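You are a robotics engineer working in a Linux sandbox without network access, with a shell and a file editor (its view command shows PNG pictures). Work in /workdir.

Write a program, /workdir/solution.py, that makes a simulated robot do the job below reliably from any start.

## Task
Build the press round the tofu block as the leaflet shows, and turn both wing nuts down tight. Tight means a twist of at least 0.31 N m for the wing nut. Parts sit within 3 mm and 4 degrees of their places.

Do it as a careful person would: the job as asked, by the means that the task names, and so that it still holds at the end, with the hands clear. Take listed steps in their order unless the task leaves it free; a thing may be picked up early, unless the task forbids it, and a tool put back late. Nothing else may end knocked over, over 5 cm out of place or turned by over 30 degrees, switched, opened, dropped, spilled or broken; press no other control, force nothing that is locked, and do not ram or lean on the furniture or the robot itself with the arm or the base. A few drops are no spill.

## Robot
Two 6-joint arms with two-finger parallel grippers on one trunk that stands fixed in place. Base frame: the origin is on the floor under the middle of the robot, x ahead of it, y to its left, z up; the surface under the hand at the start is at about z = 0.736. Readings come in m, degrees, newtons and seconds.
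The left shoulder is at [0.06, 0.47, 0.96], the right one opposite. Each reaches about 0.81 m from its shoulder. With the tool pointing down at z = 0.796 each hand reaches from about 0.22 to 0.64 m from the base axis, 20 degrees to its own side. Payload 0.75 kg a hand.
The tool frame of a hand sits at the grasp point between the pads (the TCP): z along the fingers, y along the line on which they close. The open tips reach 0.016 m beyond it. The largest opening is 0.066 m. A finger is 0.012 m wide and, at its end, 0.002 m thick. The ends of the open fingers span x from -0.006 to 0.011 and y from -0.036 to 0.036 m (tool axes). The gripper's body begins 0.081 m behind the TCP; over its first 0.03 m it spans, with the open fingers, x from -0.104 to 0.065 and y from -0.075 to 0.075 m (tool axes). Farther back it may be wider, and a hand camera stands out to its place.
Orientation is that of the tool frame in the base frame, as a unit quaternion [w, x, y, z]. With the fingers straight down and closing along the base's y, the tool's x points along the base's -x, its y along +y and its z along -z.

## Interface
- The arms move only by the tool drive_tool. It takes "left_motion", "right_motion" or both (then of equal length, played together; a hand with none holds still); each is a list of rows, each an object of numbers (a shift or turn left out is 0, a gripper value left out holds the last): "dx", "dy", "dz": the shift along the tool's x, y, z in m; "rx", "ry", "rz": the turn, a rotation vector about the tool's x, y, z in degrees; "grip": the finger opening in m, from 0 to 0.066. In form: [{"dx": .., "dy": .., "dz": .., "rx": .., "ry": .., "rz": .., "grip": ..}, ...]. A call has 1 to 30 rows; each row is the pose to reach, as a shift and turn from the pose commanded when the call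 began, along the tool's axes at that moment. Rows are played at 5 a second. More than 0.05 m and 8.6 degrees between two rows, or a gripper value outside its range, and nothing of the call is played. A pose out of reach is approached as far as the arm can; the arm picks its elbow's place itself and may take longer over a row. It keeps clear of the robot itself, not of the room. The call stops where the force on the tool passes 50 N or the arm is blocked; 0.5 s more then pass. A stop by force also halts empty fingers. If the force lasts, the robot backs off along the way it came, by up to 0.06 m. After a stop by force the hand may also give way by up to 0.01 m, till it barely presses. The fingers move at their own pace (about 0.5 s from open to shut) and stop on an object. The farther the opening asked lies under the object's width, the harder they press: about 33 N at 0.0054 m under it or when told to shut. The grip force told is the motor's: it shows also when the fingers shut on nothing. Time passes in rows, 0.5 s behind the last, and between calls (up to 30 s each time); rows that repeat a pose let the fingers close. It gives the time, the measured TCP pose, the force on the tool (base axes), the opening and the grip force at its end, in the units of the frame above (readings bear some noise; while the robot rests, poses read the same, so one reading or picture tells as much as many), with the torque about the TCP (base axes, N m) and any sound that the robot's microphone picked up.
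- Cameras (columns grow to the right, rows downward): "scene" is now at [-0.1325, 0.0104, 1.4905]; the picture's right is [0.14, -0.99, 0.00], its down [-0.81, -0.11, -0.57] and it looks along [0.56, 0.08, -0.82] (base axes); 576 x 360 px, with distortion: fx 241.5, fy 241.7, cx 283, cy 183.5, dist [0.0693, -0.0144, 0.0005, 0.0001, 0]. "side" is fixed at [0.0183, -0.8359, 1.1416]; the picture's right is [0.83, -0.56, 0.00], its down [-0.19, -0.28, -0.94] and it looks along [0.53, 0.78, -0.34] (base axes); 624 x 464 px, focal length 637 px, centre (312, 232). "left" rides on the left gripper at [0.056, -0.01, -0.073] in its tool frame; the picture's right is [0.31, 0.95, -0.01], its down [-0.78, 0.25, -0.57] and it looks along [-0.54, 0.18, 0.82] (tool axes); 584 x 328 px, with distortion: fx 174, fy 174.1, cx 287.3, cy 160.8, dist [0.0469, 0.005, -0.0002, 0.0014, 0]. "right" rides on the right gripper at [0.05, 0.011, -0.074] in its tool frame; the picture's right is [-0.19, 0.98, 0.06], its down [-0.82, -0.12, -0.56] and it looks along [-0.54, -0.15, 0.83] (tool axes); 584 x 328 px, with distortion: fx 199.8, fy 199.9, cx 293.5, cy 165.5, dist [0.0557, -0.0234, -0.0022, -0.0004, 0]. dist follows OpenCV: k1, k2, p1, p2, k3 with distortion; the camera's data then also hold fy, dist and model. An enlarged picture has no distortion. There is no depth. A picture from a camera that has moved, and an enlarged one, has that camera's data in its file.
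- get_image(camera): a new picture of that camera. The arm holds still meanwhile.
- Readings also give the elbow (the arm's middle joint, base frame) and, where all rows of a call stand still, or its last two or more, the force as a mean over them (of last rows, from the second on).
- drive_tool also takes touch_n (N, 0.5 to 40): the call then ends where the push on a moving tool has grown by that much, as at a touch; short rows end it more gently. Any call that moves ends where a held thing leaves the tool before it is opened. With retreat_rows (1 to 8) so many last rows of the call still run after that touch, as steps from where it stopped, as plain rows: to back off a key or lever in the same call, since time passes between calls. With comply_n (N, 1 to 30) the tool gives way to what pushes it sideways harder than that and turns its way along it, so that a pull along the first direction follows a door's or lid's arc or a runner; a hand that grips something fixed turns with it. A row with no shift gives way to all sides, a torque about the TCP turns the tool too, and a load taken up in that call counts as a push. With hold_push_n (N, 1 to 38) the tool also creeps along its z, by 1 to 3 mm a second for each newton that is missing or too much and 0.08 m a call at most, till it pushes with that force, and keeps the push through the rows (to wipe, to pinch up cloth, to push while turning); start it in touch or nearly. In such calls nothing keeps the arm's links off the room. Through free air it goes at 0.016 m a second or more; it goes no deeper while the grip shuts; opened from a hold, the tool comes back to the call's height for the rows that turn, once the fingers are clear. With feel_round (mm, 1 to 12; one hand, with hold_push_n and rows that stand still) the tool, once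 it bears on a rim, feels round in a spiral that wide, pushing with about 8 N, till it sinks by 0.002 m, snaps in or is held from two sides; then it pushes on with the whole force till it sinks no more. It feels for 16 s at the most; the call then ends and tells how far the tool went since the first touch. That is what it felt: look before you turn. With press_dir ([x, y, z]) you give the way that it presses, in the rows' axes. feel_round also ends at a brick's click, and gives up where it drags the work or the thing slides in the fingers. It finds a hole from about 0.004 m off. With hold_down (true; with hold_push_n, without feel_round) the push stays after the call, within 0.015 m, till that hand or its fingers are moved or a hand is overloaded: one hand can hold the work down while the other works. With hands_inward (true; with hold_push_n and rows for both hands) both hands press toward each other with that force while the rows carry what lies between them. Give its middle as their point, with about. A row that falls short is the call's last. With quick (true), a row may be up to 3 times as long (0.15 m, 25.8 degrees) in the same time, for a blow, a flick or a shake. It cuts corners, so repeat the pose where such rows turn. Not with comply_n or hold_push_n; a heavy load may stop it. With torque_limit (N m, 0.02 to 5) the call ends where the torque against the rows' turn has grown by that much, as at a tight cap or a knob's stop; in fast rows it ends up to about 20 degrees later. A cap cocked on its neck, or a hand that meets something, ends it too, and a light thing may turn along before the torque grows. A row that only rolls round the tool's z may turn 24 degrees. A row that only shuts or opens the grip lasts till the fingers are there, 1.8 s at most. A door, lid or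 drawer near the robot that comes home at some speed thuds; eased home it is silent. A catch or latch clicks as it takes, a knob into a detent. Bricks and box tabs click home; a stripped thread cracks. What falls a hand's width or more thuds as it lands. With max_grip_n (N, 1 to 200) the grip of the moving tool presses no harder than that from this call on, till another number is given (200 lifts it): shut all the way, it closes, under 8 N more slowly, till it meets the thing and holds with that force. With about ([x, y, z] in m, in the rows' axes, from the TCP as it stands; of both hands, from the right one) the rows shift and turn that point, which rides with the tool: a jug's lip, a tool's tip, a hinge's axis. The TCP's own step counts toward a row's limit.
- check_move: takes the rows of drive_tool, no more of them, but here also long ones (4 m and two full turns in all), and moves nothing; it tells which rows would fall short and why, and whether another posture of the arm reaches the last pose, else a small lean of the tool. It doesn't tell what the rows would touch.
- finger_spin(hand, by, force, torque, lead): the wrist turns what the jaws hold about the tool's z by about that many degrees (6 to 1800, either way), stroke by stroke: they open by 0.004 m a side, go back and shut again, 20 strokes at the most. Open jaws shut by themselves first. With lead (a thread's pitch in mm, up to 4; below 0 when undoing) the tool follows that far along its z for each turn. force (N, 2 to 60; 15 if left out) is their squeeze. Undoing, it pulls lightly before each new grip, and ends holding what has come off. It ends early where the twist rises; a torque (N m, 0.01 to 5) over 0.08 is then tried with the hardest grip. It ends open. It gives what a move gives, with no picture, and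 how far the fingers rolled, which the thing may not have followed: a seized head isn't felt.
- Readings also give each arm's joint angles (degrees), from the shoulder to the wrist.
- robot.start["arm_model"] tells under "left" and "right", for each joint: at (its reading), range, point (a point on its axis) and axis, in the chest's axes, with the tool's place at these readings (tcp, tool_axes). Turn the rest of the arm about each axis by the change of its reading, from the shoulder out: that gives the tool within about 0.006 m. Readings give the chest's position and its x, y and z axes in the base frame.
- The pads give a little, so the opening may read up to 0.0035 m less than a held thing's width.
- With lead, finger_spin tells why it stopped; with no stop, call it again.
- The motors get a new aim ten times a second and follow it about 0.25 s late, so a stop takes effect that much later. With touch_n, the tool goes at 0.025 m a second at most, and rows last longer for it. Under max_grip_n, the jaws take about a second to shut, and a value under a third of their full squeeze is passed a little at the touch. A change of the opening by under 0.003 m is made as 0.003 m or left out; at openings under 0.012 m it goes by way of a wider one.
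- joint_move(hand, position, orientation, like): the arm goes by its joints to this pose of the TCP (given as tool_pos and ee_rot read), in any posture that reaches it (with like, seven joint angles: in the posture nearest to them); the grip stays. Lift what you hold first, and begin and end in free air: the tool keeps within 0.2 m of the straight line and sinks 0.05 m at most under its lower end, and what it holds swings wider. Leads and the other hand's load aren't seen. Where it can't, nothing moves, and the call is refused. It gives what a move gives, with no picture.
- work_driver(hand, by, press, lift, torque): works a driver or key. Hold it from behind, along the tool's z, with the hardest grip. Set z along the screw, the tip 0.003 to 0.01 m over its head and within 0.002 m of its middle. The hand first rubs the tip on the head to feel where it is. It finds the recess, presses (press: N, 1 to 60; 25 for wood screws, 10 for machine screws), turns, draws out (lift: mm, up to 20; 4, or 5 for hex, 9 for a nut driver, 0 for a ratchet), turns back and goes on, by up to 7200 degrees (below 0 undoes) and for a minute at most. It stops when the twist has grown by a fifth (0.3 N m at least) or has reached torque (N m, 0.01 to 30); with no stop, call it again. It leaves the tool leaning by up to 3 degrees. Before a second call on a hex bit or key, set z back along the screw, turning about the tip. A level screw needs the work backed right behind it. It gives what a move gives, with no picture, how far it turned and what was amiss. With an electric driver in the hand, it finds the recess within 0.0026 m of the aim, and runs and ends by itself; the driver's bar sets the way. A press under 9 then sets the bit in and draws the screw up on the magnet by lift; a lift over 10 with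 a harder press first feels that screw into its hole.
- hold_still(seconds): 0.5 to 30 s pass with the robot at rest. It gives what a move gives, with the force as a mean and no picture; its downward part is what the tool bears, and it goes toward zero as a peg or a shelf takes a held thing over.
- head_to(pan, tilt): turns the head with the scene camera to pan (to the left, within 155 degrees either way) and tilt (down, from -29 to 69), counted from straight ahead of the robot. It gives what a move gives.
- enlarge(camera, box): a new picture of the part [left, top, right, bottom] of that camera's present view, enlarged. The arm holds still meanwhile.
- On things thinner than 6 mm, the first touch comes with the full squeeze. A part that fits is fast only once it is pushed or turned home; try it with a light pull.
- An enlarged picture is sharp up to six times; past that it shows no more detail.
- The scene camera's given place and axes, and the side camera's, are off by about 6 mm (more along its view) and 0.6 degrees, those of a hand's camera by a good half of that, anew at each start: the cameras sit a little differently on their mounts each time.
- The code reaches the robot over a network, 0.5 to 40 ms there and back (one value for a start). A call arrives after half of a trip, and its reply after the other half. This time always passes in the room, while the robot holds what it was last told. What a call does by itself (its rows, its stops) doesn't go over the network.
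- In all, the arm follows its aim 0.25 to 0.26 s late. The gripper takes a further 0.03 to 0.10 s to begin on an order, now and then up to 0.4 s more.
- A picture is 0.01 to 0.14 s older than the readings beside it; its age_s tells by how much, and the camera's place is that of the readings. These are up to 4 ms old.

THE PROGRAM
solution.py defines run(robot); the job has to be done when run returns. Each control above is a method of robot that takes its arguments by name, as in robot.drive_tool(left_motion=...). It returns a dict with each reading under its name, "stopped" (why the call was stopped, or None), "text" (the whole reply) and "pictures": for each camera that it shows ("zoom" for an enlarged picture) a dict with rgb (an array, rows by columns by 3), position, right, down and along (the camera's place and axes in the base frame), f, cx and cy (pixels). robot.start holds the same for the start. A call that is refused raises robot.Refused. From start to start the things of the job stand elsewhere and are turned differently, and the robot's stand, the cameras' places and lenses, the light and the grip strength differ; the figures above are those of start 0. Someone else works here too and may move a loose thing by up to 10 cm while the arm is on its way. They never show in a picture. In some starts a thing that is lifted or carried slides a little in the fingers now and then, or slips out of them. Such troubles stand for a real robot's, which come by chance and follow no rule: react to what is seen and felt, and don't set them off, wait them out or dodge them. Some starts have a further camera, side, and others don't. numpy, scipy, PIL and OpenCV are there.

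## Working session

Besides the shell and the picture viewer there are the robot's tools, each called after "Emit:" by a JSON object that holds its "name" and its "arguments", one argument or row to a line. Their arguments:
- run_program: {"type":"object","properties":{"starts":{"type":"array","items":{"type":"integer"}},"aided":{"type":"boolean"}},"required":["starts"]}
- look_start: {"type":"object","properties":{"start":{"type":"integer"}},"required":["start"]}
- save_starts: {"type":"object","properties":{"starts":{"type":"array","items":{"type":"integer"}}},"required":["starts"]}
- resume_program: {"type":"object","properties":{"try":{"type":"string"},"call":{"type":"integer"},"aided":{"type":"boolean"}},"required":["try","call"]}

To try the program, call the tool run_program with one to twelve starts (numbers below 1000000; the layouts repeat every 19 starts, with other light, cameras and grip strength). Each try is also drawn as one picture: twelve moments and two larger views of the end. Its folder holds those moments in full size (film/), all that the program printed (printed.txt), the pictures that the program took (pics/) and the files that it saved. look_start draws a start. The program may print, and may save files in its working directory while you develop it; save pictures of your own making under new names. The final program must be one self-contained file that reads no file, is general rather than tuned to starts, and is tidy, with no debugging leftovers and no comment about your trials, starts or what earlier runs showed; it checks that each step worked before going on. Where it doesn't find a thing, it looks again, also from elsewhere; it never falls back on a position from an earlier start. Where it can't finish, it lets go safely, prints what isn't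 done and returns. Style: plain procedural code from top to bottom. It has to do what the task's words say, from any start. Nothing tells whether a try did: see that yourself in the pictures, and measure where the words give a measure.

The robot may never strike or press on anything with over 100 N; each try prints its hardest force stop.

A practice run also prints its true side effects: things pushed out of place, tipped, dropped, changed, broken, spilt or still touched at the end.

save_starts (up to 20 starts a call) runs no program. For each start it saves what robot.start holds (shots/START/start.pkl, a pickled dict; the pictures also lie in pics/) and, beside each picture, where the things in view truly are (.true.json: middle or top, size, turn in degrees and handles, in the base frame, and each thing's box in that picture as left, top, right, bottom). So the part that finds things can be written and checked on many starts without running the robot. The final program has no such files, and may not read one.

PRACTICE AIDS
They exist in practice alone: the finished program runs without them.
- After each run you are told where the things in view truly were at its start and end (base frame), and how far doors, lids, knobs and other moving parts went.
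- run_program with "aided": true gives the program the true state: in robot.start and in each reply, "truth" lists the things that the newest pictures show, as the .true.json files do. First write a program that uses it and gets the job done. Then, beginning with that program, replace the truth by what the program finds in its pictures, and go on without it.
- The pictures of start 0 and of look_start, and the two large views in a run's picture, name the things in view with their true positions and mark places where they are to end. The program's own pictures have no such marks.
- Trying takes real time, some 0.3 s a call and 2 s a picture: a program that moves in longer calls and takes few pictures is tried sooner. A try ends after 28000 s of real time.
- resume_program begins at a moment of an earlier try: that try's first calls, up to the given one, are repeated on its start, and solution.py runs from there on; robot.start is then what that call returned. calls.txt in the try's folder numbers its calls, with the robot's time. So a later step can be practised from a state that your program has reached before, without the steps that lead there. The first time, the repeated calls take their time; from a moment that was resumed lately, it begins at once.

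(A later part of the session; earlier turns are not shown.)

```bash
cd /workdir && cat src/a_*.py src/b_*.py src/c_*.py
```

```text
"""Builds the tofu press round the tofu block and tightens both wing nuts.

The parts are found by fitting their shapes to the edges in the pictures. The same fit tells where a hand truly is
and how a part sits in its fingers, so every part is aimed by sight and checked once it has been let go.
"""
import itertools

import cv2
import numpy as np
from scipy.ndimage import gaussian_filter1d
from scipy.spatial import ConvexHull
from scipy.spatial.transform import Rotation

MM = 0.001
DEG = np.pi / 180
X, Y, Z = np.eye(3)


class Failed(Exception):
    """A step did not work."""


# ---------------------------------------------------------------- geometry

def unit(v):
    return v / (np.linalg.norm(v, axis=-1, keepdims=True) + 1e-12)


def length(v):
    return float(np.linalg.norm(v))


def wrap(angle, period=2 * np.pi):
    return (angle + period / 2) % period - period / 2


def ramp(value, low, high):
    return np.clip((value - low) / (high - low), 0, 1)


def interpolate(wanted, marks, rows):
    return np.stack([np.interp(wanted, marks, column) for column in np.transpose(rows)], 1)


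def shift(by):
    pose = np.eye(4)
    pose[:3, 3] = by
    return pose


def turn(vector, about=(0, 0, 0)):
    pose = np.eye(4)
    pose[:3, :3] = cv2.Rodrigues(np.array(vector, float))[0]
    pose[:3, 3] = about - pose[:3, :3] @ about
    return pose


def turn_vector(pose):
    return Rotation.from_matrix(pose[:3, :3]).as_rotvec()


def inverse(pose):
    result = np.eye(4)
    result[:3, :3] = pose[:3, :3].T
    result[:3, 3] = -pose[:3, 3] @ pose[:3, :3]
    return result


def carry_points(pose, points):
    return np.asarray(points) @ pose[:3, :3].T + pose[:3, 3]


def twist(vector, about):
    """The motion that turns by vector[3:] about a point and shifts by vector[:3]."""
    return shift(vector[:3]) @ turn(vector[3:], about)


def difference(pose, goal):
    """The shift and turn that take pose to goal."""
    return np.r_[goal[:3, 3] - pose[:3, 3], turn_vector(goal @ inverse(pose))]


def turned_like(seat, pose):
    """The seat, turned end for end if the pose is."""
    return seat @ turn(Z * np.pi * (pose[:3, 0] @ seat[:3, 0] < 0))


def offset_from(pose, seat):
    return difference(turned_like(seat, pose), pose)


def between(pose, goal, share):
    return twist(difference(pose, goal) * share, pose[:3, 3]) @ pose


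def yaw_of(pose):
    return np.arctan2(pose[1, 0], pose[0, 0])


def level_pose(place, yaw):
    return shift(place) @ turn(Z * yaw)



# ---------------------------------------------------------------- shapes
# A shape is drawn in mm, with x along its length and its origin under its middle. It has lines (edges that can be
# seen) and solids (convex pieces that hide things and can be bumped into). A body is a shape with a pose.

PLAIN, WOOD, WHITE, GREEN, BLUE, BLACK, ANY = range(7)
DECK, BED, ROD_X, ROD_TOP = 22, 26, 103, 138
SIDE_Y, END_X, BOARD, NOTCH_WIDTH, NOTCH_DEPTH = 35, 67, 12, 13.5, 10.3
TOFU, PLATE, BAR, COLLAR, HUB = 40, 34, 18, 10, 10
WING_SPAN, WING, DISH_FLOOR, TIP = 42, 3.7, 4, 16


def new_shape():
    return dict(lines=[], solids=[])


def add_line(shape, a, b, face1, face2, radius, paint, trust=1.0):
    """A straight edge between two faces, rounded with that radius."""
    a, b, face1, face2 = (np.array(v, float) for v in (a, b, face1, face2))
    size = length(b - a)
    along = (b - a) / size
    gap = min(radius + 0.7, size / 2)
    steps = np.linspace(gap, size - gap, max(1, int(size - 2 * gap)))
    core = a + steps[:, None] * along - radius * (face1 + face2) / max(1 + face1 @ face2, 0.2)
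    shape["lines"].append((core, along, face1, face2, radius, paint, trust))


def add_solid(shape, corners, paint, radius=0.0):
    corners = np.array(corners, float)
    planes = np.unique(np.round(ConvexHull(corners).equations, 5), axis=0)
    shape["solids"].append(dict(corners=corners, planes=planes, paint=paint, skin=0.2 + 0.35 * radius))


def box_corners(low, high):
    return [(x, y, z) for x in (low[0], high[0]) for y in (low[1], high[1]) for z in (low[2], high[2])]


def add_outline(shape, outline, width, radius, paint, trust=1.0):
    """The edges of an anticlockwise outline in x and z that is drawn out along y."""
    corners = np.array([(x, 0, z) for x, z in outline], float)
    ways = unit(np.roll(corners, -1, 0) - corners)
    faces = np.cross(Y, ways)
    for i, a in enumerate(corners):
        b = corners[(i + 1) % len(corners)]
        for side in (Y, -Y):
            add_line(shape, a + side * width / 2, b + side * width / 2, faces[i], side, radius, paint, trust)
        if faces[i - 1] @ ways[i] < 0:
            add_line(shape, a - Y * width / 2, a + Y * width / 2, faces[i - 1], faces[i], radius, paint, trust)


def add_block(shape, long, wide, foot, top, radius, paint, trust=1.0):
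    half = long / 2
    add_outline(shape, [(-half, foot), (half, foot), (half, top), (-half, top)], wide, radius, paint, trust)
    add_solid(shape, box_corners((-half, -wide / 2, foot), (half, wide / 2, top)), paint, radius)


def ring_ways(count):
    angles = np.arange(count) * 2 * np.pi / count
    return np.stack([np.cos(angles), np.sin(angles), 0 * angles], 1)


def add_circle(shape, middle, size, face, sense, radius, paint, trust=1.0):
    """A round edge on a face: the rim of a disc (sense 1) or of a hole (sense -1)."""
    ways = ring_ways(int(8 * size))
    core = np.array(middle) + ways * size - radius * (face + sense * ways)
    for part in np.array_split(np.arange(len(ways)), 6):
        shape["lines"].append((core[part], np.cross(Z, ways[part]), face, sense * ways[part], radius, paint, trust))


def add_round(shape, x, size, foot, top, paint, trust=1.0):
    """An upright cylinder with its two flanks."""
    steps = np.linspace(foot + 1.5, top - 1.5, int(top - foot - 2))
    for along in (Z, -Z):
        shape["lines"].append((X * x + steps[:, None] * Z, along, 0 * Z, 0 * Z, size, paint, trust))
    add_solid(shape, [X * x + way * size + Z * z for way in ring_ways(12) for z in (foot, top)], paint, 1.0)


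def distinct_ways(ways):
    return np.unique(np.round(ways * np.sign(ways @ [1, 0.31, 0.17])[:, None], 4), axis=0)


def finished(shape, size):
    """The shape in metres (size is that of one drawn mm), with its lines as arrays of samples."""
    lines = shape["lines"]
    result = dict(solids=[], edges=np.eye(3), size=size)
    for solid in shape["solids"]:
        corners = solid["corners"] * size
        result["solids"].append(dict(corners=corners, planes=solid["planes"] * [1, 1, 1, size], paint=solid["paint"],
                                     skin=solid["skin"] * size, middle=corners.mean(0),
                                     span=np.linalg.norm(corners - corners.mean(0), axis=1).max()))
    result["corners"] = np.concatenate([solid["corners"] for solid in result["solids"]])
    result["firsts"] = np.cumsum([0] + [len(solid["corners"]) for solid in result["solids"]])[:-1]
    result["faces"] = distinct_ways(np.concatenate([solid["planes"][:, :3] for solid in result["solids"]]))
    result["span"] = np.linalg.norm(result["corners"], axis=1).max()
    result["top"] = result["corners"][:, 2].max()
    if lines:
        for column, name in enumerate(("core", "along", "face1", "face2")):
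            result[name] = np.concatenate([np.broadcast_to(line[column], line[0].shape) for line in lines])
        for column, name in enumerate(("radius", "paint", "trust"), 4):
            result[name] = np.concatenate([np.full(len(line[0]), line[column]) for line in lines])
        result["line"] = np.concatenate([np.full(len(line[0]), i) for i, line in enumerate(lines)])
        result["step"] = np.concatenate([np.arange(len(line[0])) - len(line[0]) // 2 for line in lines])
        result["core"] = result["core"] * size
        result["radius"] = result["radius"] * size
    return result


def box_shape(low, high):
    shape = new_shape()
    add_solid(shape, box_corners(low, high), ANY)
    return finished(shape, MM)


def board_shape(notch_at, high, below, above):
    shape = new_shape()
    half, t = notch_at + 1.5 * BOARD, BOARD / 2
    inner, outer = notch_at - NOTCH_WIDTH / 2, notch_at + NOTCH_WIDTH / 2
    rims = []
    for notched in (below, above):
        notch = [(-outer, 0), (-outer, NOTCH_DEPTH), (-inner, NOTCH_DEPTH), (-inner, 0)] if notched else []
        rims.append([(-half, 0)] + notch + [(-x, z) for x, z in notch[::-1]] + [(half, 0)])
    add_outline(shape, rims[0] + [(-x, high - z) for x, z in rims[1]], BOARD, 0.7, WOOD)
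    add_solid(shape, box_corners((-half, -t, NOTCH_DEPTH * below), (half, t, high - NOTCH_DEPTH * above)), WOOD)
    for low, top in ((-half, -outer), (-inner, inner), (outer, half)):
        add_solid(shape, box_corners((low, -t, 0), (top, t, high)), WOOD, 0.7)
    return shape


def dish_shape():
    shape = new_shape()
    add_solid(shape, box_corners((-69, -37, 0), (69, 37, DISH_FLOOR)), BLUE)
    for out, along, far, half in ((X, Y, 72.5, 31), (-X, Y, 72.5, 31), (Y, X, 40.5, 63), (-Y, X, 40.5, 63)):
        a, b = out * far + along * half, out * far - along * half
        add_line(shape, a + 8 * Z, b + 8 * Z, out, Z, 1.0, BLUE)
        add_line(shape, a - 2 * out, b - 2 * out, out, -Z, 1.0, BLUE, 0.5)
        add_line(shape, a + 8 * Z - 3 * out, b + 8 * Z - 3 * out, -out, Z, 0.5, BLUE, 0.5)
        add_solid(shape, box_corners(b - 3 * out - 5 * along, a + 5 * along + 8 * Z), BLUE)
    return shape


def tofu_shape(wide):
    shape = new_shape()
    add_block(shape, 114, wide, 0, TOFU, 2.5, WHITE)
    return shape


def part_shapes(size):
    shapes = {kind: new_shape() for kind in ("base", "plate", "bar", "collar", "nut", "tofu guard", "bar guard")}
    shapes["tofu"] = tofu_shape(50)
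    shapes["narrow side"] = board_shape(END_X, 20, False, True)
    shapes["wide end"] = board_shape(SIDE_Y, 40, True, True)
    shapes["wide side"] = board_shape(END_X, 40, True, True)
    shapes["narrow end"] = board_shape(SIDE_Y, 20, True, False)
    add_block(shapes["base"], 244, 136, 4, DECK, 2.0, WOOD)
    add_block(shapes["base"], 120, 57, DECK, BED, 0.3, WOOD, 0.5)
    add_block(shapes["plate"], 119, 55, 0, 12, 1.5, WOOD)
    add_block(shapes["plate"], 72, 24, 12, PLATE, 1.5, WOOD)
    add_block(shapes["bar"], 244, 28, 0, BAR, 0.8, WOOD)
    add_solid(shapes["tofu guard"], box_corners((-57, -24, 0), (57, 24, TOFU + 2)), ANY)
    add_solid(shapes["bar guard"], box_corners((-122, -14, -BED - TOFU - PLATE), (122, 14, 0)), ANY)
    for side in (-1, 1):
        x = side * ROD_X
        add_round(shapes["base"], x, 3.8, DECK + 6, ROD_TOP, ANY)
        add_circle(shapes["base"], (x, 0, ROD_TOP), 3.8, Z, 1, 1.0, ANY, 0.5)
        add_solid(shapes["base"], [X * x + way * 7.5 + Z * z for way in ring_ways(6) for z in (DECK, DECK + 6)], ANY)
        add_circle(shapes["bar"], (x, 0, BAR), 4.8, Z, -1, 0.0, WOOD, 0.5)
        wing = [(7.6, 1.4), (11.5, 1.4), (20.9, 10.6), (20.9, 19.6), (13, 19.8), (7.6, 11)]
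        wing = [(side * along, z) for along, z in wing][::side]
        add_outline(shapes["nut"], wing, WING, 0.3, WOOD)
        add_solid(shapes["nut"], [(along, y, z) for along, z in wing for y in (-WING / 2, WING / 2)], WOOD)
    for kind, paint, radius, hole, high in (("collar", GREEN, 10.8, 4.7, COLLAR), ("nut", WOOD, 8.25, 4.2, HUB)):
        add_round(shapes[kind], 0, radius, 0, high, paint)
        add_circle(shapes[kind], Z * high, radius, Z, 1, 0.7, paint)
        add_circle(shapes[kind], Z * 0, radius, -Z, 1, 0.7, paint)
        add_circle(shapes[kind], Z * high, hole, Z, -1, 0.0, paint, 0.4)
    return {kind: finished(shape, size) for kind, shape in shapes.items()}


def gripper_shape(opening, lens):
    """The gripper in its tool frame; lens is the place of its camera. Only the fingers' ends have lines."""
    shape = new_shape()
    sections = ((-2.3, 7.7, 0, 1.6, TIP), (-14.4, 14.2, 3.4, 16.6, -17), (-28, 28, 5, 27, -40), (-27, 27, 6, 27, -50),
                (-20, 20, 6, 27, -72))
    for side in (-1, 1):
        levels = np.array([[(x, side * (opening / MM / 2 + y), z) for x, y in ((x0, y0), (x1, y0), (x1, y1), (x0, y1))]
                           for x0, x1, y0, y1, z in sections])
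        tip, upper = levels[:2]
        faces = unit(np.cross(np.roll(tip, -1, 0) - tip, upper - tip))
        faces *= np.sign(((tip - levels[:2].mean((0, 1))) * faces).sum(1))[:, None]
        for i in range(4):
            add_line(shape, tip[i], upper[i], faces[i - 1], faces[i], 0.1, BLACK)
            add_line(shape, tip[i - 1], tip[i], faces[i - 1], Z, 0.1, BLACK)
        add_solid(shape, np.concatenate(levels[:2]), BLACK)
        add_solid(shape, np.concatenate(levels[1:]), BLACK)
    rail = box_corners((-20, -75, -101), (20, 75, -74))
    flange = box_corners((-21, -75, -101), (21, 75, -96)) + box_corners((-37, -20, -101), (37, 20, -96))
    motor = box_corners((-42, -16, -190), (20, 16, -101))
    bracket = [(x, y, z) for y in (-22, 22)
               for x, z in ((-42, -135), (-42, -116), (-104, -92), (-118, -116), (-76, -140))]
    camera = box_corners(lens / MM - (10, 15, 24), lens / MM + (20, 15, 6))
    for corners in (rail, flange, motor, bracket, camera):
        add_solid(shape, corners, BLACK)
    shape = finished(shape, MM)
    shape["edges"] = distinct_ways(np.r_[shape["along"], [Z]])
    return shape


def gaps(shape, poses, bodies, far=0.03):
    """For each pose of the shape, how far it is at least from the nearest of the bodies (far at the most)."""
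    result = np.full(len(poses), far)
    for body in bodies:
        other = body["shape"]
        local = inverse(body["pose"]) @ np.asarray(poses)
        axes = local[:, :3, :3].swapaxes(1, 2)
        corners = shape["corners"] @ axes + local[:, None, :3, 3]
        apart = np.maximum(corners.min(1) - other["corners"].max(0), other["corners"].min(0) - corners.max(1))
        near = np.flatnonzero(apart.max(1) < far)
        if len(near):
            crossed = np.cross((shape["edges"] @ axes[near])[:, :, None], other["edges"]).reshape(len(near), -1, 3)
            ways = np.concatenate([unit(crossed + 1e-6), shape["faces"] @ axes[near],
                                   np.tile(other["faces"], (len(near), 1, 1))], 1).swapaxes(1, 2)
            own, theirs = (np.float32(points @ ways) for points in (corners[near], other["corners"]))
            low, high = (end.reduceat(own, shape["firsts"], 1)[:, :, None] for end in (np.minimum, np.maximum))
            under, over = (end.reduceat(theirs, other["firsts"], 1)[:, None] for end in (np.minimum, np.maximum))
            result[near] = np.minimum(result[near], np.maximum(low - over, under - high).max(3).min((1, 2)))
    return result


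def lowest(shape, poses):
    poses = np.asarray(poses)
    return (poses[..., 2, :3] @ shape["corners"].T).min(-1) + poses[..., 2, 3]


# ---------------------------------------------------------------- pictures

def camera_pose(picture):
    axes = np.stack([picture["right"], picture["down"], picture["along"]], 1)
    pose = shift(picture["position"])
< truncated lines 342-354 >
...[flat, np.ones_like(flat[..., :1])], -1) @ view["pose"][:3, :3].T


def on_level(view, pixels, height):
    rays = pixel_rays(view, pixels)
    eye = view["pose"][:3, 3]
    return eye + rays * (height - eye[2]) / np.minimum(rays[..., 2:], -1e-3)


def table_grey(picture, table):
    """The colour that the bare table has in this camera."""
    rgb = cv2.blur(picture["rgb"].astype(np.float32), (3, 3))[::2, ::2]
    view = dict(pose=camera_pose(picture), f=picture["f"], centre=np.array([picture["cx"], picture["cy"]]))
    rows, columns = np.indices(rgb.shape[:2]) * 2.0
    spots = on_level(view, np.stack([columns, rows], -1), table)
    colours = rgb[(abs(spots[..., 0] - 0.48) < 0.22) & (abs(spots[..., 1]) < 0.5)] + 1
    colours = colours[colours.sum(1) > 0.6 * np.percentile(colours.sum(1), 70)]
    tints = np.log(colours[:, 0] / colours[:, 2])
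    return np.median(colours[tints < np.percentile(tints, 20) + 0.12], 0)


def make_view(picture, grey, pose):
    """A picture without distortion and colour cast, with maps of how well each pixel suits each paint."""
    rgb = picture["rgb"].astype(np.float32)
    f, cx, cy = picture["f"], picture["cx"], picture["cy"]
    height, width = rgb.shape[:2]
    valid = np.ones((height, width), np.uint8)
    if np.any(picture.get("dist", 0)):
        lens = np.array([[f, 0, cx], [0, picture["fy"], cy], [0, 0, 1.0]])
        ideal = np.array([[f, 0, cx], [0, f, cy], [0, 0, 1.0]])
        maps = cv2.initUndistortRectifyMap(lens, np.array(picture["dist"], float), None, ideal, (width, height), 5)
        rgb = cv2.remap(rgb, *maps, cv2.INTER_CUBIC, borderMode=cv2.BORDER_REPLICATE).clip(0)
        valid = cv2.remap(valid, *maps, cv2.INTER_NEAREST)
    valid = cv2.erode(valid, np.ones((7, 7), np.uint8), borderValue=0)
    picture = dict(rgb=rgb.clip(0, 255).astype(np.uint8))
    rgb = rgb / grey.astype(np.float32)
    red, green, blue = cv2.split(rgb)
    light = 0.3 * red + 0.55 * green + 0.15 * blue
    tones = cv2.merge([light, 0.7 * (red - blue), 1.2 * (green - (red + blue) / 2)])
    red, green, blue = cv2.split(cv2.GaussianBlur(rgb, (0, 0), 0.8))
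    warmth = (red - blue) / (red + 0.05)
    wood = ramp(warmth, 0.2, 0.33)
    white = np.maximum(ramp(warmth, 0.04, 0.1) * ramp(red, 0.7, 1.1), ramp(light, 1.25, 1.5)) * ramp(warmth, 0.42, 0.3)
    leaf = ramp((green - red) / (green + 0.08), 0.1, 0.25) * ramp((green - blue) / (green + 0.08), -0.03, 0.04)
    plain = 1 - np.maximum(np.maximum(wood, leaf), 0.6 * white)
    cool, black = ramp(warmth, 0.02, -0.06), ramp(red, 0.95, 0.6) * (1 - wood)
    paints = np.stack([plain, wood, white, leaf, cool, black, np.full_like(red, 0.8)], -1)
    return dict(pose=pose, f=f, centre=np.array([cx, cy]) - 0.5, tones=tones, paints=paints, valid=valid > 0,
                rgb=picture["rgb"])


def in_picture(view, pixels, depth):
    height, width = view["valid"].shape
    columns = np.clip(pixels[..., 0], 0, width - 1).astype(int)
    rows = np.clip(pixels[..., 1], 0, height - 1).astype(int)
    return view["valid"][rows, columns] & (depth > 0.02)


def read_at(image, pixels):
    spots = pixels.reshape(len(pixels), -1, 2).astype(np.float32)
    values = cv2.remap(image, spots, None, cv2.INTER_LINEAR, borderMode=cv2.BORDER_REPLICATE)
    return values.reshape(pixels.shape[:-1] + image.shape[2:])


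# ---------------------------------------------------------------- fitting shapes to edges

def first_hits(eye, points, bodies):
    """Where the rays from eye through points first meet a body (1 is at the point), and the paint there."""
    reach = np.full(len(points), np.inf)
    paint = np.full(len(points), PLAIN)
    ways = unit(points - eye)
    for body in bodies:
        axes = body["pose"][:3, :3]
        start = (eye - body["pose"][:3, 3]) @ axes
        for solid in body["shape"]["solids"]:
            to_middle = axes @ (solid["middle"] - start)
            grown = body.get("margin", 0) - solid["skin"]
            span = solid["span"] + 2 * body.get("margin", 0)
            near = np.flatnonzero(to_middle @ to_middle - (ways @ to_middle) ** 2 < span ** 2)
            if not len(near):
                continue
            outside = solid["planes"][:, :3] @ start + solid["planes"][:, 3] - grown
            rate = (points[near] - eye) @ (axes @ solid["planes"][:, :3].T)
            crossing = -outside / np.where(abs(rate) < 1e-12, 1e-12, rate)
            enter = np.where(rate < 0, crossing, 0).max(1)
            leave = np.where(rate >= 0, crossing, np.inf).min(1)
            hit = (enter < leave) & (enter < reach[near]) & (enter > 0)
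            reach[near[hit]] = enter[hit]
            paint[near[hit]] = solid["paint"]
    return reach, paint


def visible_samples(view, bodies, others, spacing):
    """Points on those edges of the bodies that the view shows, about so many pixels apart."""
    eye = view["pose"][:3, 3]
    found = []
    for number, body in enumerate(bodies):
        shape = body["shape"]
        sight = unit(shape["core"] - carry_points(inverse(body["pose"]), eye))
        facing1, facing2 = -(sight * shape["face1"]).sum(1), -(sight * shape["face2"]).sum(1)
        bisector = shape["face1"] + shape["face2"]
        flank = ~bisector.any(1)
        across = np.cross(shape["along"], sight)
        slant = np.linalg.norm(across, axis=1)
        across = unit(across) * np.where((across * bisector).sum(1) < 0, -1, 1)[:, None]
        crease = np.minimum(facing1, facing2) > 0.02
        local = shape["core"] + shape["radius"][:, None] * np.where(crease[:, None], unit(bisector), across)
        points = carry_points(body["pose"], local)
        pixels, depth = project(view, points)
        density = view["f"] / np.maximum(depth, 0.02) * MM
        stride = np.clip(np.round(spacing / (density * slant + 1e-6)), 1, 14).astype(int)
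        keep = (flank | (np.maximum(facing1, facing2) > 0.02)) & (slant > 0.25) & (shape["step"] % stride == 0)
        keep = np.flatnonzero(keep & in_picture(view, pixels, depth))
        way, out = (project(view, carry_points(body["pose"], local[keep] + 1e-5 * v[keep]))[0] - pixels[keep]
                    for v in (shape["along"], across))
        normal = unit(way)[:, ::-1] * [1, -1]
        normal *= np.where((normal * out).sum(1) < 0, -1, 1)[:, None]
        found.append(dict(body=np.full(len(keep), number), local=local[keep], point=points[keep], pixel=pixels[keep],
                          normal=normal, density=density[keep], crease=crease[keep], paint=shape["paint"][keep],
                          trust=shape["trust"][keep], line=shape["line"][keep] + 1000 * number,
                          out=across[keep] @ body["pose"][:3, :3].T))
    samples = {name: np.concatenate([one[name] for one in found]) for name in found[0]}
    count = len(samples["point"])
    beside = samples["point"] + samples["out"] * (2.5 * MM / samples["density"])[:, None]
    reach, paint = first_hits(eye, np.concatenate([samples["point"], beside]), bodies + others)
    distance = np.linalg.norm(samples["point"] - eye, axis=1)
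    samples["behind"] = np.where(samples["crease"], samples["paint"], paint[count:])
    clear = (1 - reach[:count]) * distance < 0.5 * MM
    return {name: values[clear] for name, values in samples.items()}


def edge_candidates(view, samples, reach):
    """For each sample the offsets of the likeliest edges along its normal, and how good they look."""
    step = 0.5 if reach.max() < 12 else 1.0
    half = int((reach.max() + 4) / step)
    offsets = np.arange(-half, half + 1) * step
    normal = samples["normal"][:, None]
    spots = samples["pixel"][:, None] + offsets[:, None] * normal
    tones = sum(read_at(view["tones"], spots + k * normal[..., ::-1] * [1, -1]) for k in (-1.5, 0, 1.5)) / 3
    slope = gaussian_filter1d(tones, 0.8 / step, axis=1, order=1) / step
    strength = np.linalg.norm(slope, axis=2)
    contrast = 3 * strength / (tones[..., 0] + 0.3)
    paints = read_at(view["paints"], spots)
    rows = np.arange(len(spots))
    inside = np.roll(paints[rows, :, samples["paint"]], int(2 / step), 1)
    outside = np.roll(paints[rows, :, samples["behind"]], -int(3 / step), 1)
    quality = contrast ** 2 / (contrast ** 2 + 0.1 ** 2) * (0.15 + 0.85 * inside) * (0.3 + 0.7 * outside)
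    before, after = np.roll(strength, 1, 1), np.roll(strength, -1, 1)
    quality *= (strength > before) & (strength >= after) & (abs(offsets) <= reach[:, None])
    places = offsets + step * 0.5 * (before - after) / np.minimum(before + after - 2 * strength, -1e-9)
    best = np.argsort(-quality, 1)[:, :4]
    quality = np.take_along_axis(quality, best, 1)
    return np.where(quality > 0, np.take_along_axis(places, best, 1), 0), quality


def freedom(members, about, spread, axes=np.eye(3)):
    """Bodies and views that may move together. spread: the likely shifts and turns along axes, or a covariance."""
    spread = np.array(spread, float)
    if spread.ndim == 2:
        basis = np.linalg.cholesky(spread + 1e-12 * np.eye(6))
    else:
        basis = (np.kron(np.eye(2), axes) * spread)[:, spread > 0]
    return dict(members=members, about=np.array(about), basis=basis, amount=np.zeros(basis.shape[1]))


def sliding(body, far, angle):
    return freedom([body], body["pose"][:3, 3], [far, far, 0, 0, 0, angle])


def among(thing, things):
    return any(thing is other for other in things)


def sample_rates(view, bodies, samples, freedoms):
    """How far each sample moves along its normal, in pixels, with each way in which things may move."""
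    local = carry_points(inverse(view["pose"]), samples["point"])
    normal = samples["normal"]
    pull = np.c_[normal, -(normal * local[:, :2]).sum(1) / local[:, 2]] * (view["f"] / local[:, 2:])
    pull = pull @ view["pose"][:3, :3].T
    blocks = []
    for free in freedoms:
        moves = np.array([among(body, free["members"]) for body in bodies], float) - among(view, free["members"])
        rates = np.c_[pull, np.cross(samples["point"] - free["about"], pull)] @ free["basis"]
        blocks.append(rates * moves[samples["body"], None])
    return np.concatenate(blocks, 1)


def match_edges(rates, places, quality, weight, amount, starts, blurs):
    """Improves several guesses at once while the pull of the edges is narrowed; gives the best and its doubt."""
    rates, places, quality = (v.astype(np.float32) for v in (rates, places, quality))
    size = len(amount)
    steps = starts
    for blur in blurs:
        misses = places - (steps.astype(np.float32) @ rates.T)[..., None]
        likely = quality * np.exp(-0.5 * np.minimum((misses / blur) ** 2, 40))
        total = likely.sum(2)
        pull = weight * np.minimum(total, 1) * total / (total + 0.1) / (1 + 0.3 * blur ** 2)
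        miss = (likely * misses).sum(2) / (total + 1e-9)
        stiffness = (rates.T * pull[:, None]) @ rates + np.eye(size)
        steps = steps + np.linalg.solve(stiffness, ((pull * miss) @ rates - steps - amount)[..., None])[..., 0]
    scores = likely.max(2) @ np.sqrt(weight) - 0.5 * ((steps + amount) ** 2).sum(1)
    return steps[np.argmax(scores)], np.linalg.inv(stiffness[np.argmax(scores)])


def fit(views, bodies, freedoms, others=(), rounds=3, guess=True):
    """Moves what is free till the bodies' edges lie on the pictures' edges. others only hide things.

    Each body gets "seen" (its samples in sight) and "match" (the share of them that found their edge); each freedom
    gets "doubt", the covariance that is left.
    """
    random = np.random.default_rng(0)
    size = sum(len(free["amount"]) for free in freedoms)
    doubt = np.eye(size)
    for body in bodies:
        body.update(seen=0, match=0.0)
    for view in views:
        view["match"] = 0.0
    for free in freedoms:
        free["doubt"] = free["basis"] @ free["basis"].T
    for lap in range(rounds):
        columns = []
        for number, view in enumerate(views):
            samples = visible_samples(view, bodies, list(others) + view.get("hiding", []), 9 if lap == 0 else 6)
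            if len(samples["body"]) < 3:
                continue
            rates = sample_rates(view, bodies, samples, freedoms)
            spread = np.sqrt(((rates @ doubt) * rates).sum(1))
            places, quality = edge_candidates(view, samples, np.minimum(3 * spread + (5 if lap == 1 else 3), 70))
            _, line, counts = np.unique(samples["line"], return_inverse=True, return_counts=True)
            bias = 0.15 ** 2 + (np.where(samples["crease"], 0.2, 0.1) * samples["density"]) ** 2
            weight = samples["trust"] * np.where(samples["crease"], 0.4, 1) / (0.3 ** 2 + counts[line] * bias)
            columns.append((rates, places, quality, weight, spread, samples["body"], np.full(len(weight), number),
                            samples["trust"] * np.where(samples["behind"] == samples["paint"], 0.3, 1)))
            view["last"] = (samples, places, quality)
        if not columns:
            return
        rates, places, quality, weight, spread, owner, source, worth = (np.concatenate(c) for c in zip(*columns))
        amount = np.concatenate([free["amount"] for free in freedoms])
        starts = np.zeros((1, size))
        blurs = [2.0, 1.4, 1.0, 0.8, 0.8] if lap < rounds - 1 else [1.0, 0.8, 0.8, 0.8]
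        wide = np.percentile(spread, 85)
        if guess and lap == 0 and wide > 1.5:
            blur = float(np.clip(0.3 * wide, 2, 7))
            some = random.permutation(len(weight))[:300]
            guesses = random.normal(size=(3000 if wide > 5 else 400, size))
            guesses *= random.uniform(0.2, 1.3, (len(guesses), 1))
            misses = ((places[some] - (guesses @ rates[some].T)[..., None]) / blur).astype(np.float32)
            scores = (quality[some].astype(np.float32) / (1 + misses ** 2)).max(2) @ np.sqrt(weight[some])
            starts = np.r_[starts, guesses[np.argsort(-scores)[:24 if wide > 5 else 8]]]
            blurs = np.geomspace(blur * 1.2, 1.2, 9)
        step, doubt = match_edges(rates, places, quality, weight, amount, starts, blurs)
        first = 0
        for free in freedoms:
            own = slice(first, first + len(free["amount"]))
            first = own.stop
            motion = twist(free["basis"] @ step[own], free["about"])
            free["amount"] = free["amount"] + step[own]
            free["doubt"] = free["basis"] @ doubt[own, own] @ free["basis"].T
            free["about"] = carry_points(motion, free["about"])
            for member in free["members"]:
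                member["pose"] = motion @ member["pose"]
    hits = ramp((quality * np.exp(-0.5 * ((places - (rates @ step)[:, None]) / 1.3) ** 2)).max(1), 0.05, 0.4)
    for number, body in enumerate(bodies):
        own = owner == number
        body.update(seen=int(own.sum()), match=float(hits[own] @ worth[own] / (worth[own].sum() + 1e-9)))
    for number, view in enumerate(views):
        own = source == number
        view["match"] = float(hits[own] @ worth[own] / (worth[own].sum() + 1e-9))
```

```bash
cd /workdir && sed -n 1,25p src/c_*.py; cat src/d_*.py src/e_*.py src/f_*.py
```

```text
# ---------------------------------------------------------------- pictures

def camera_pose(picture):
    axes = np.stack([picture["right"], picture["down"], picture["along"]], 1)
    pose = shift(picture["position"])
    pose[:3, :3] = Rotation.from_matrix(axes).as_matrix()
    return pose


def project(view, points):
    local = carry_points(inverse(view["pose"]), points)
    depth = local[..., 2]
    return local[..., :2] / np.maximum(depth, 1e-4)[..., None] * view["f"] + view["centre"], depth


def pixel_rays(view, pixels):
    flat = (pixels - view["centre"]) / view["f"]
    return np.concatenate([flat, np.ones_like(flat[..., :1])], -1) @ view["pose"][:3, :3].T


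def on_level(view, pixels, height):
    rays = pixel_rays(view, pixels)
    eye = view["pose"][:3, 3]
    return eye + rays * (height - eye[2]) / np.minimum(rays[..., 2:], -1e-3)

# ---------------------------------------------------------------- searching for parts

def covered_by(view, bodies):
    """The pixels that these bodies cover."""
    mask = np.zeros(view["valid"].shape, np.uint8)
    for body in bodies:
        for solid in body["shape"]["solids"]:
            pixels, depth = project(view, carry_points(body["pose"], solid["corners"]))
            if (depth > 0.005).sum() > 2:
                cv2.fillConvexPoly(mask, cv2.convexHull(pixels[depth > 0.005].round().astype(np.int32)), 1)
    return cv2.dilate(mask, np.ones((3, 3), np.uint8)) > 0


def values_at(view, image, points):
    pixels = (project(view, points)[0] + 0.5).clip(0, np.array(image.shape[::-1]) - 1).astype(int)
    return image[pixels[..., 1], pixels[..., 0]]


def likely_poses(view, shape, rest, area, known):
    """Poses in which the shape's outline would suit the colours in the view, with their scores.

    rest is how it lies and how high, area is (x from, x to, y from, y to), and known bodies may hide it.
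    """
    bisector = shape["face1"] + shape["face2"]
    paint = shape["paint"][0]
    usable = np.flatnonzero(bisector.any(1) & (shape["paint"] == paint) & (shape["trust"] == 1))
    some = np.random.default_rng(0).permutation(usable)[:140]
    radius = np.linalg.norm(shape["core"][some], axis=1).max()
    step = np.clip(radius / 8, 2 * MM, 4 * MM)
    edge = shape["core"][some] + shape["radius"][some, None] * bisector[some]
    inner, outer = edge - 0.5 * step * bisector[some], edge + 0.8 * step * bisector[some]
    covered = covered_by(view, known + view.get("hiding", []))
    fresh = view["paints"][..., paint] * view["valid"] * ~covered
    painted, bare = fresh + 0.55 * covered, 1 - fresh
    places = np.mgrid[area[0]:area[1]:step, area[2]:area[3]:step, 0:1].reshape(3, -1).T
    middle = carry_points(rest, inner.mean(0))
    places = places[values_at(view, cv2.dilate(fresh, np.ones((15, 15), np.uint8)), places + middle * Z) > 0.4]
    poses, scores = [], []
    for yaw in np.arange(0, np.pi if abs(rest[2, 2]) > 0.9 else 2 * np.pi, step / radius):
        pose = turn(Z * yaw) @ shift(-middle * [1, 1, 0]) @ rest
        cover = values_at(view, painted, places[:, None] + carry_points(pose, inner[:14])).mean(1)
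        best = np.argsort(-cover)[:400]
        spots = places[best[cover[best] > 0.45]][:, None]
        inside, outside = spots + carry_points(pose, inner), spots + carry_points(pose, outer)
        sight = (inside - view["pose"][:3, 3]) @ pose[:3, :3]
        rim = (sight * shape["face1"][some]).sum(2) * (sight * shape["face2"][some]).sum(2) < 0
        suits = values_at(view, painted, inside) * (0.3 + 0.7 * values_at(view, bare, outside))
        score = (suits * rim).sum(1) / (rim.sum(1) + 1)
        for best in np.argsort(-score)[:12]:
            poses.append(shift(spots[best, 0]) @ pose)
            scores.append(score[best])
    return [(scores[i], poses[i]) for i in np.argsort(scores)[::-1] if scores[i] > 0.35]


def same_place(pose, other, radius):
    turned = np.sqrt(max(0, 1 - (pose[:3, 0] @ other[:3, 0]) ** 2)) + length(pose[:3, 2] - other[:3, 2])
    return length(pose[:3, 3] - other[:3, 3]) + turned * radius < 0.1 * radius + 9 * MM


def search(views, shape, rests, area, known, tries=6):
    """The bodies of this shape that the views seem to show, the likeliest first."""
    guesses = [guess for view in views for rest in rests for guess in likely_poses(view, shape, rest, area, known)]
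    radius = np.linalg.norm(shape["core"], axis=1).max()
    tried, found = [], []
    for score, pose in sorted(guesses, key=lambda guess: -guess[0]):
        if len(tried) < tries and not any(same_place(pose, other, radius) for other in tried):
            tried.append(pose)
            body = dict(shape=shape, pose=pose)
            fit(views, [body], [sliding(body, 3 * MM, 4 * MM / radius)], known)
            body["merit"] = 0.75 * body["match"] + 0.25 * score
            found.append(body)
    return sorted(found, key=lambda body: -body["merit"])


# ---------------------------------------------------------------- the arms' kinematics
# Joints, in radians and with the same sense on both sides: waist, shoulder, elbow, forearm roll, wrist, hand roll.

UPPER_ARM, UPPER_ARM_LEAN, FOREARM, HAND = 0.30585, 11.22 * DEG, 0.3, 0.2
JOINT_AXES = np.array([Z, Y, Y, Z, Y, Z])
LOWEST = np.array([-150, -60, 26, -100, 14, -168]) * DEG
HIGHEST = np.array([150, 69, 150, 100, 120, 168]) * DEG
TABLE = 0.736
MIDDLE = np.array([0.45, 0, TABLE])


def solve_joints(arm, poses):
    """The joints that give these tool poses. Out of reach, the elbow comes out below its limit."""
    axes = poses[..., :3, :3]
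    wrist = poses[..., :3, 3] - HAND * axes[..., 2] - arm["shoulder"]
    span = np.linalg.norm(wrist, axis=-1)
    waist = np.arctan2(wrist[..., 1], wrist[..., 0])
    bend = np.arccos(np.clip((span ** 2 - UPPER_ARM ** 2 - FOREARM ** 2) / (2 * UPPER_ARM * FOREARM), -1, 1))
    upper = np.arccos(wrist[..., 2] / span) - np.arctan2(FOREARM * np.sin(bend), UPPER_ARM + FOREARM * np.cos(bend))
    forearm = Rotation.from_euler("ZY", np.stack([waist, upper + bend], -1)).as_matrix()
    rest = np.swapaxes(forearm, -1, -2) @ axes
    return np.stack([waist, upper - UPPER_ARM_LEAN, bend + UPPER_ARM_LEAN, np.arctan2(rest[..., 1, 2], rest[..., 0, 2]),
                     np.arccos(np.clip(rest[..., 2, 2], -1, 1)), np.arctan2(rest[..., 2, 1], -rest[..., 2, 0])], -1)


def arm_frames(arm, joints):
    """The frame behind each joint, and last the tool's."""
    elbow = UPPER_ARM * (np.sin(UPPER_ARM_LEAN) * X + np.cos(UPPER_ARM_LEAN) * Z)
    frames = [shift(arm["shoulder"])]
    for link, axis, angle in zip((0, 0, elbow, FOREARM * Z, 0, 0), JOINT_AXES, joints):
        frames.append(frames[-1] @ shift(link) @ turn(axis * angle))
    return np.array(frames[1:] + [frames[-1] @ shift(HAND * Z)])


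def within_limits(joints):
    return ((joints > LOWEST) & (joints < HIGHEST)).all(-1)


# ---------------------------------------------------------------- where a hand truly is
# An arm's error is a shift and turn of the whole arm, a stretch of the room, a shift of the tool, the joints' offsets,
# a wobble of two wrist joints, and a remainder that holds only near the present pose. A Kalman filter follows it.

WHOLE, STRETCH, TOOL, OFFSETS, WOBBLE, LOCAL = slice(6), 6, slice(7, 10), slice(10, 16), slice(16, 20), slice(20, 26)
ERROR_SPREAD = np.r_[[10 * MM] * 3, [0.6 * DEG] * 3, 0.015, [0.8 * MM] * 3, np.r_[0.7, 0.4, 0.3, 2.2, 2.4, 1.8] * DEG,
                     [0.15 * DEG] * 4, [0.35 * MM] * 3, [0.07 * DEG] * 3]


def joint_offsets(error, joints):
    offsets = error[OFFSETS] + 0 * joints
    offsets[..., 3:5] += error[WOBBLE][:2] * np.sin(joints[..., 3:5]) + error[WOBBLE][2:] * np.cos(joints[..., 3:5])
    return offsets


def stretched(poses, factor):
    poses = np.array(poses)
    poses[..., :3, 3] = MIDDLE + (poses[..., :3, 3] - MIDDLE) * factor
    return poses


def true_pose(arm, joints, change=0):
    """Where the tool is when the joints read so."""
    error = arm["error"] + change
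    pose = stretched(arm_frames(arm, joints + joint_offsets(error, joints))[-1], 1 + error[STRETCH])
    return twist(error[WHOLE], MIDDLE) @ pose @ shift(error[TOOL]) @ twist(error[LOCAL], 0 * Z)


def hand_pose(arm):
    return true_pose(arm, arm["joints"])


def joints_for(arm, poses):
    """What the joints must read for the tool to be truly at these poses."""
    error = arm["error"]
    poses = inverse(twist(error[WHOLE], MIDDLE)) @ poses @ inverse(shift(error[TOOL]) @ twist(error[LOCAL], 0 * Z))
    joints = solve_joints(arm, stretched(poses, 1 / (1 + error[STRETCH])))
    return joints - joint_offsets(error, joints - error[OFFSETS])


def error_effects(arm, joints):
    pose = true_pose(arm, joints)
    return np.array([difference(pose, true_pose(arm, joints, 1e-5 * way)) for way in np.eye(len(ERROR_SPREAD))]).T / 1e-5


def learn_error(arm, joints, pose, doubt):
    """Takes in that the tool was seen at this pose, with that doubt left, while the joints read so."""
    effects = error_effects(arm, joints)
    expected = effects @ arm["doubt"] @ effects.T
    gain = np.linalg.solve(expected, effects @ arm["doubt"]).T
    for _ in range(2):
        arm["error"] = arm["error"] + gain @ difference(true_pose(arm, joints), pose)
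    arm["doubt"] = arm["doubt"] - gain @ (expected - doubt) @ gain.T


def forget_error(arm, which, factor=1.0):
    arm["error"][which] = 0
    arm["doubt"][which, :] = arm["doubt"][:, which] = 0
    own = np.arange(len(ERROR_SPREAD))[which]
    arm["doubt"][own, own] = (factor * ERROR_SPREAD[which]) ** 2


# ---------------------------------------------------------------- moving the arms
# A joint comes to rest short of its command, by an amount that depends on the way it went. The command leads by that.

SIDES = ("left", "right")
OPEN, HOVER = 0.066, 0.035
WEIGHTS = {"tofu": 2.5, "plate": 0.8, "bar": 0.8, "wide side": 0.5, "wide end": 0.3, "narrow side": 0.25}


def new_arm(start, side):
    model = start["arm_model"][side]
    chest = shift(start["chest position"])
    chest[:3, :3] = np.transpose(start["chest axes"])
    tool = shift(model["tcp"])
    tool[:3, :3] = Rotation.from_matrix(np.transpose(model["tool_axes"])).as_matrix()
    arm = dict(side=side, shoulder=carry_points(chest, model["point"][1]), error=0 * ERROR_SPREAD,
               doubt=np.diag(ERROR_SPREAD ** 2), mount=inverse(chest @ tool) @ camera_pose(start["pictures"][side]),
               learned=np.zeros((2, 6)), grip=OPEN, held=None)
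    note_readings(arm, start)
    return arm


def note_readings(arm, reply):
    side = arm["side"]
    arm["angles"] = reply[side + "_joint angles"]
    sense = -1 if side == "left" else 1
    joints = np.delete(arm["angles"], 2) * [sense, 1, 1, sense, 1, sense] * DEG
    frames = arm_frames(arm, joints)
    place = frames[-1, :3, 3]
    rates = np.cross(np.einsum("nij,nj->ni", frames[:-1, :3, :3], JOINT_AXES), place - frames[:-1, :3, 3]).T
    arm["joints"] = joints + np.linalg.pinv(rates) @ (reply[side + "_tool_pos"] - place)
    arm["opening"] = reply[side + "_width"]
    arm["twist"] = float(frames[-1, :3, 2] @ reply[side + "_ft_torque"])


def leads(arm, joints):
    """By how much the command must lead each joint when it falls (first row) and when it grows (second row)."""
    forearm = FOREARM * np.sin(joints[1] + joints[2])
    radius = UPPER_ARM * np.sin(joints[1] + UPPER_ARM_LEAN) + forearm
    usual = [[-0.3, -4.2 * radius, -3.3 * forearm, -0.07, -0.3, -0.2], [0.3, -0.45, -0.1, 0.07, -0.15, 0.2]]
    weight = WEIGHTS.get(arm["held"]["kind"], 0) if arm["held"] else 0
    return (usual - 0.4 * weight * np.r_[0, radius, forearm, 0, 0, 0]) * DEG + arm["learned"]


def take_command(cell, arm):
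    """Commands the arm to stay where it is, so that its command is known."""
    arm["command"] = arm["joints"] + leads(arm, arm["joints"]).mean(0)
    pose = arm_frames(arm, arm["command"])[-1]
    orientation = np.roll(Rotation.from_matrix(pose[:3, :3]).as_quat(), 1)
    try:
        note_readings(arm, cell["robot"].joint_move(hand=arm["side"], position=pose[:3, 3].tolist(),
                                                    orientation=orientation.tolist(), like=arm["angles"]))
    except cell["robot"].Refused:
        arm["command"] = arm["joints"]


def play(cell, tracks, **options):
    """Plays rows of joint commands, given as (arm, rows) for one arm or both. Rows that are too long are split."""
    tracks = [(arm, np.r_[[arm["command"]], commands]) for arm, commands in tracks]
    marks = np.r_[0, np.cumsum(np.ceil(np.max([row_counts(arm, commands, 0.048) for arm, commands in tracks], 0)))]
    for first in range(1, int(marks[-1]) + 1, 30):
        motions = {}
        for arm, commands in tracks:
            origin = inverse(arm_frames(arm, arm["command"])[-1])
            motions[arm["side"] + "_motion"] = rows = []
            for command in interpolate(np.arange(first, marks[-1] + 1)[:30], marks, commands):
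                step = origin @ arm_frames(arm, command)[-1]
                values = np.r_[step[:3, 3], turn_vector(step) / DEG, arm["grip"]]
                rows.append(dict(zip(("dx", "dy", "dz", "rx", "ry", "rz", "grip"), values.tolist())))
                arm["command"] = command
        reply = cell["robot"].drive_tool(**motions, **options)
        for arm in cell["arms"]:
            note_readings(arm, reply)
        if reply["stopped"] or "out of reach" in reply["text"]:
            for arm in cell["arms"]:
                take_command(cell, arm)
            raise Failed(reply["stopped"] or "a hand could not reach its aim")


def row_counts(arm, path, pace):
    """How many rows each leg of a joint path takes at so many metres a row. A hand that only rolls may go faster."""
    poses = [arm_frames(arm, joints)[-1] for joints in path]
    steps = np.array([difference(a, b) for a, b in zip(poses, poses[1:])])
    fastest = 7.5 * DEG + 0.2 * pace if np.ptp(path[:, :5], axis=0).any() else 20 * DEG
    turns = np.linalg.norm(steps[:, 3:], axis=1) / min(fastest, pace / 0.12)
    return np.maximum(np.linalg.norm(steps[:, :3], axis=1) / pace, turns) + 1e-6


def follow(cell, paths, pace, learn=True):
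    """Moves through joint readings, given as (arm, path) for one arm or both, easing in and out."""
    legs = len(paths[0][1])
    marks = np.linspace(0, legs, legs * int(np.ceil(16 / legs)) + 1)
    fine = [interpolate(marks, np.arange(legs + 1), np.r_[[arm["joints"]], path]) for arm, path in paths]
    counts = np.max([row_counts(arm, path, pace) for (arm, _), path in zip(paths, fine)], 0)
    rows = int(counts.sum() + 3)
    speeds = np.minimum(np.minimum(np.arange(rows), np.arange(rows)[::-1]) + 1, 3)
    progress = np.r_[0, np.cumsum(speeds)] / speeds.sum() * counts.sum()
    tracks, ways = [], []
    for (arm, _), path in zip(paths, fine):
        aims = interpolate(progress, np.r_[0, np.cumsum(counts)], path)
        commands, way = [arm["command"]], np.zeros(6)
        for before, aim in zip(aims, aims[1:]):
            way = np.where(abs(aim - before) > 1e-7, np.sign(aim - before), way)
            commands.append(np.where(way == 0, commands[-1], aim + np.choose(way > 0, leads(arm, aim))))
        tracks.append((arm, commands[1:] + commands[-1:] * 2))
        ways.append(way)
    play(cell, tracks)
    if learn:
        for (arm, _), path, way in zip(paths, fine, ways):
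            short = np.clip(path[-1] - arm["joints"], -DEG, DEG) * (way != 0)
            gain = 0.3 + np.r_[0.4, 0.4, 0.3, 0, 0, 0.15] * [way < 0, way > 0]
            arm["learned"] = np.clip(arm["learned"] + gain * short, -2 * DEG, 2 * DEG)


def straight_path(arm, goal):
    pose = hand_pose(arm)
    path = joints_for(arm, np.array([between(pose, goal, share) for share in np.linspace(0, 1, 9)[1:]]))
    path[:, 5] = np.unwrap(np.r_[arm["joints"][5], path[:, 5]])[1:]
    return np.clip(path, LOWEST - 0.7 * DEG, HIGHEST + 0.7 * DEG)


def move_straight(cell, arm, goal, pace):
    follow(cell, [(arm, straight_path(arm, goal))], pace)


def rise(cell, arm):
    move_straight(cell, arm, shift(Z * HOVER) @ hand_pose(arm), 8 * MM)


def set_grip(cell, arm, opening, force=200):
    """Moves the fingers. A gentle squeeze is built up slowly, which takes some seconds."""
    arm["grip"] = float(np.clip(opening, 0, OPEN))
    for limit in [5] * 4 * (force < 10) + [force] * (3 if force < 10 else 1):
        play(cell, [(arm, [arm["command"]] * 4)], max_grip_n=limit)
        print('      grip', arm["opening"] / MM, cell["robot"].last[arm["side"] + "_gripper_force"]) if force < 10 else None


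def weighed_misses(pose, goal, points):
    """How far points that ride with the tool are from their goals; height and slant count less than the rest."""
    shifts = (carry_points(goal, points) - carry_points(pose, points)) * [1, 1, 0.3]
    return np.r_[shifts.ravel() / np.sqrt(len(points)), 0.02 * difference(pose, goal)[3:]]


def step_to(cell, arm, goal, points, in_air=True, press=0.0):
    """A short, exact move of points that ride with the tool. Stiff joints stay still where the wrist can make up.

    press is how much farther down the shoulder alone is sent.
    """
    joints = joints_for(arm, goal)
    joints[5] = arm["joints"][5] + wrap(joints[5] - arm["joints"][5])
    limited = np.clip(joints, LOWEST - 0.7 * DEG, HIGHEST + 0.7 * DEG)
    still = abs(limited - arm["joints"]) < np.r_[(0.15, 0, 0.7) if in_air else (0.4, 0, 1.5), 0, 0, 0] * DEG
    free = ~still & (limited == joints)
    joints = np.where(still, arm["joints"], limited)
    misses = [weighed_misses(true_pose(arm, joints + 1e-5 * way), goal, points) for way in np.eye(7, 6)]
    joints[free] += np.linalg.lstsq((misses[6] - np.array(misses[:6])[free]).T / 1e-5, misses[6])[0]
    joints[1] += press / length((goal[:3, 3] - arm["shoulder"])[:2])
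    if abs(joints[1] - arm["joints"][1]) < 0.07 * DEG:
        joints[1] = arm["joints"][1]
    follow(cell, [(arm, [joints])], 4 * MM, in_air)


def level_misses(arm, goal, points, change=0):
    return (carry_points(goal, points) - carry_points(true_pose(arm, arm["joints"] + change), points))[:, :2]


def steer(cell, arm, goal, points, keep, radius=0.0):
    """Brings points that ride with the tool over their goals by the wrist alone, by way of a circle if it has a radius.

    keep is the share of the joints' strain that is kept up against friction. With none, the wrist goes slack while
    the arm presses on.
    """
    misses = np.array([level_misses(arm, goal, points, 1e-5 * way).ravel() for way in np.eye(7, 6)[3:]])
    circle = np.r_[ring_ways(10 if radius else 1) * radius, np.zeros((2, 3))][:, :2]
    changes = (misses[3] + np.tile(circle, len(points))) @ np.linalg.pinv((misses[3] - misses[:3]) / 1e-5, 0.05)
    strain = np.clip(arm["command"] - arm["joints"], -DEG, DEG)
    eased = arm["joints"] + keep * strain + (1 - keep) * leads(arm, arm["joints"]).mean(0)
    play(cell, [(arm, np.r_[(eased if keep else arm["command"])[:3], eased[3:]] + np.c_[0 * changes, changes])])


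def centre(cell, arm, goal, points, tolerance, keep):
    for _ in range(8):
        print('      centre', difference(goal, hand_pose(arm)) / U6, '%.1f' % (np.linalg.norm(level_misses(arm, goal, points), axis=1).max() / MM))
        if np.linalg.norm(level_misses(arm, goal, points), axis=1).max() < tolerance:
            return
        steer(cell, arm, goal, points, keep)


def height_over(arm, goal, points):
    return (carry_points(hand_pose(arm), points) - carry_points(goal, points))[:, 2].mean()


def line_up(cell, arm, goal, points, tolerance, in_air=True):
    for _ in range(3):
        step_to(cell, arm, goal, points, in_air)
        if -1.5 * MM < height_over(arm, goal, points) < 2.5 * MM:
            break
    centre(cell, arm, goal, points, tolerance, 0.5)


def sink(cell, arm, goal, points, lowest_height=0.5 * MM):
    """Goes down till the points are that high over their goals or meet a light resistance. Gives their height."""
    wanted = height = height_over(arm, goal, points)
    while height > lowest_height and height - wanted < 3 * MM:
        wanted, likely = min(wanted, height + 1.2 * MM) - 2.2 * MM, height - 1.2 * MM
        step_to(cell, arm, shift(Z * likely) @ goal, points, False, likely - wanted)
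        height = height_over(arm, goal, points)
        print('      sink %.1f' % (wanted / MM), difference(goal, hand_pose(arm)) / U6)
    return height
```

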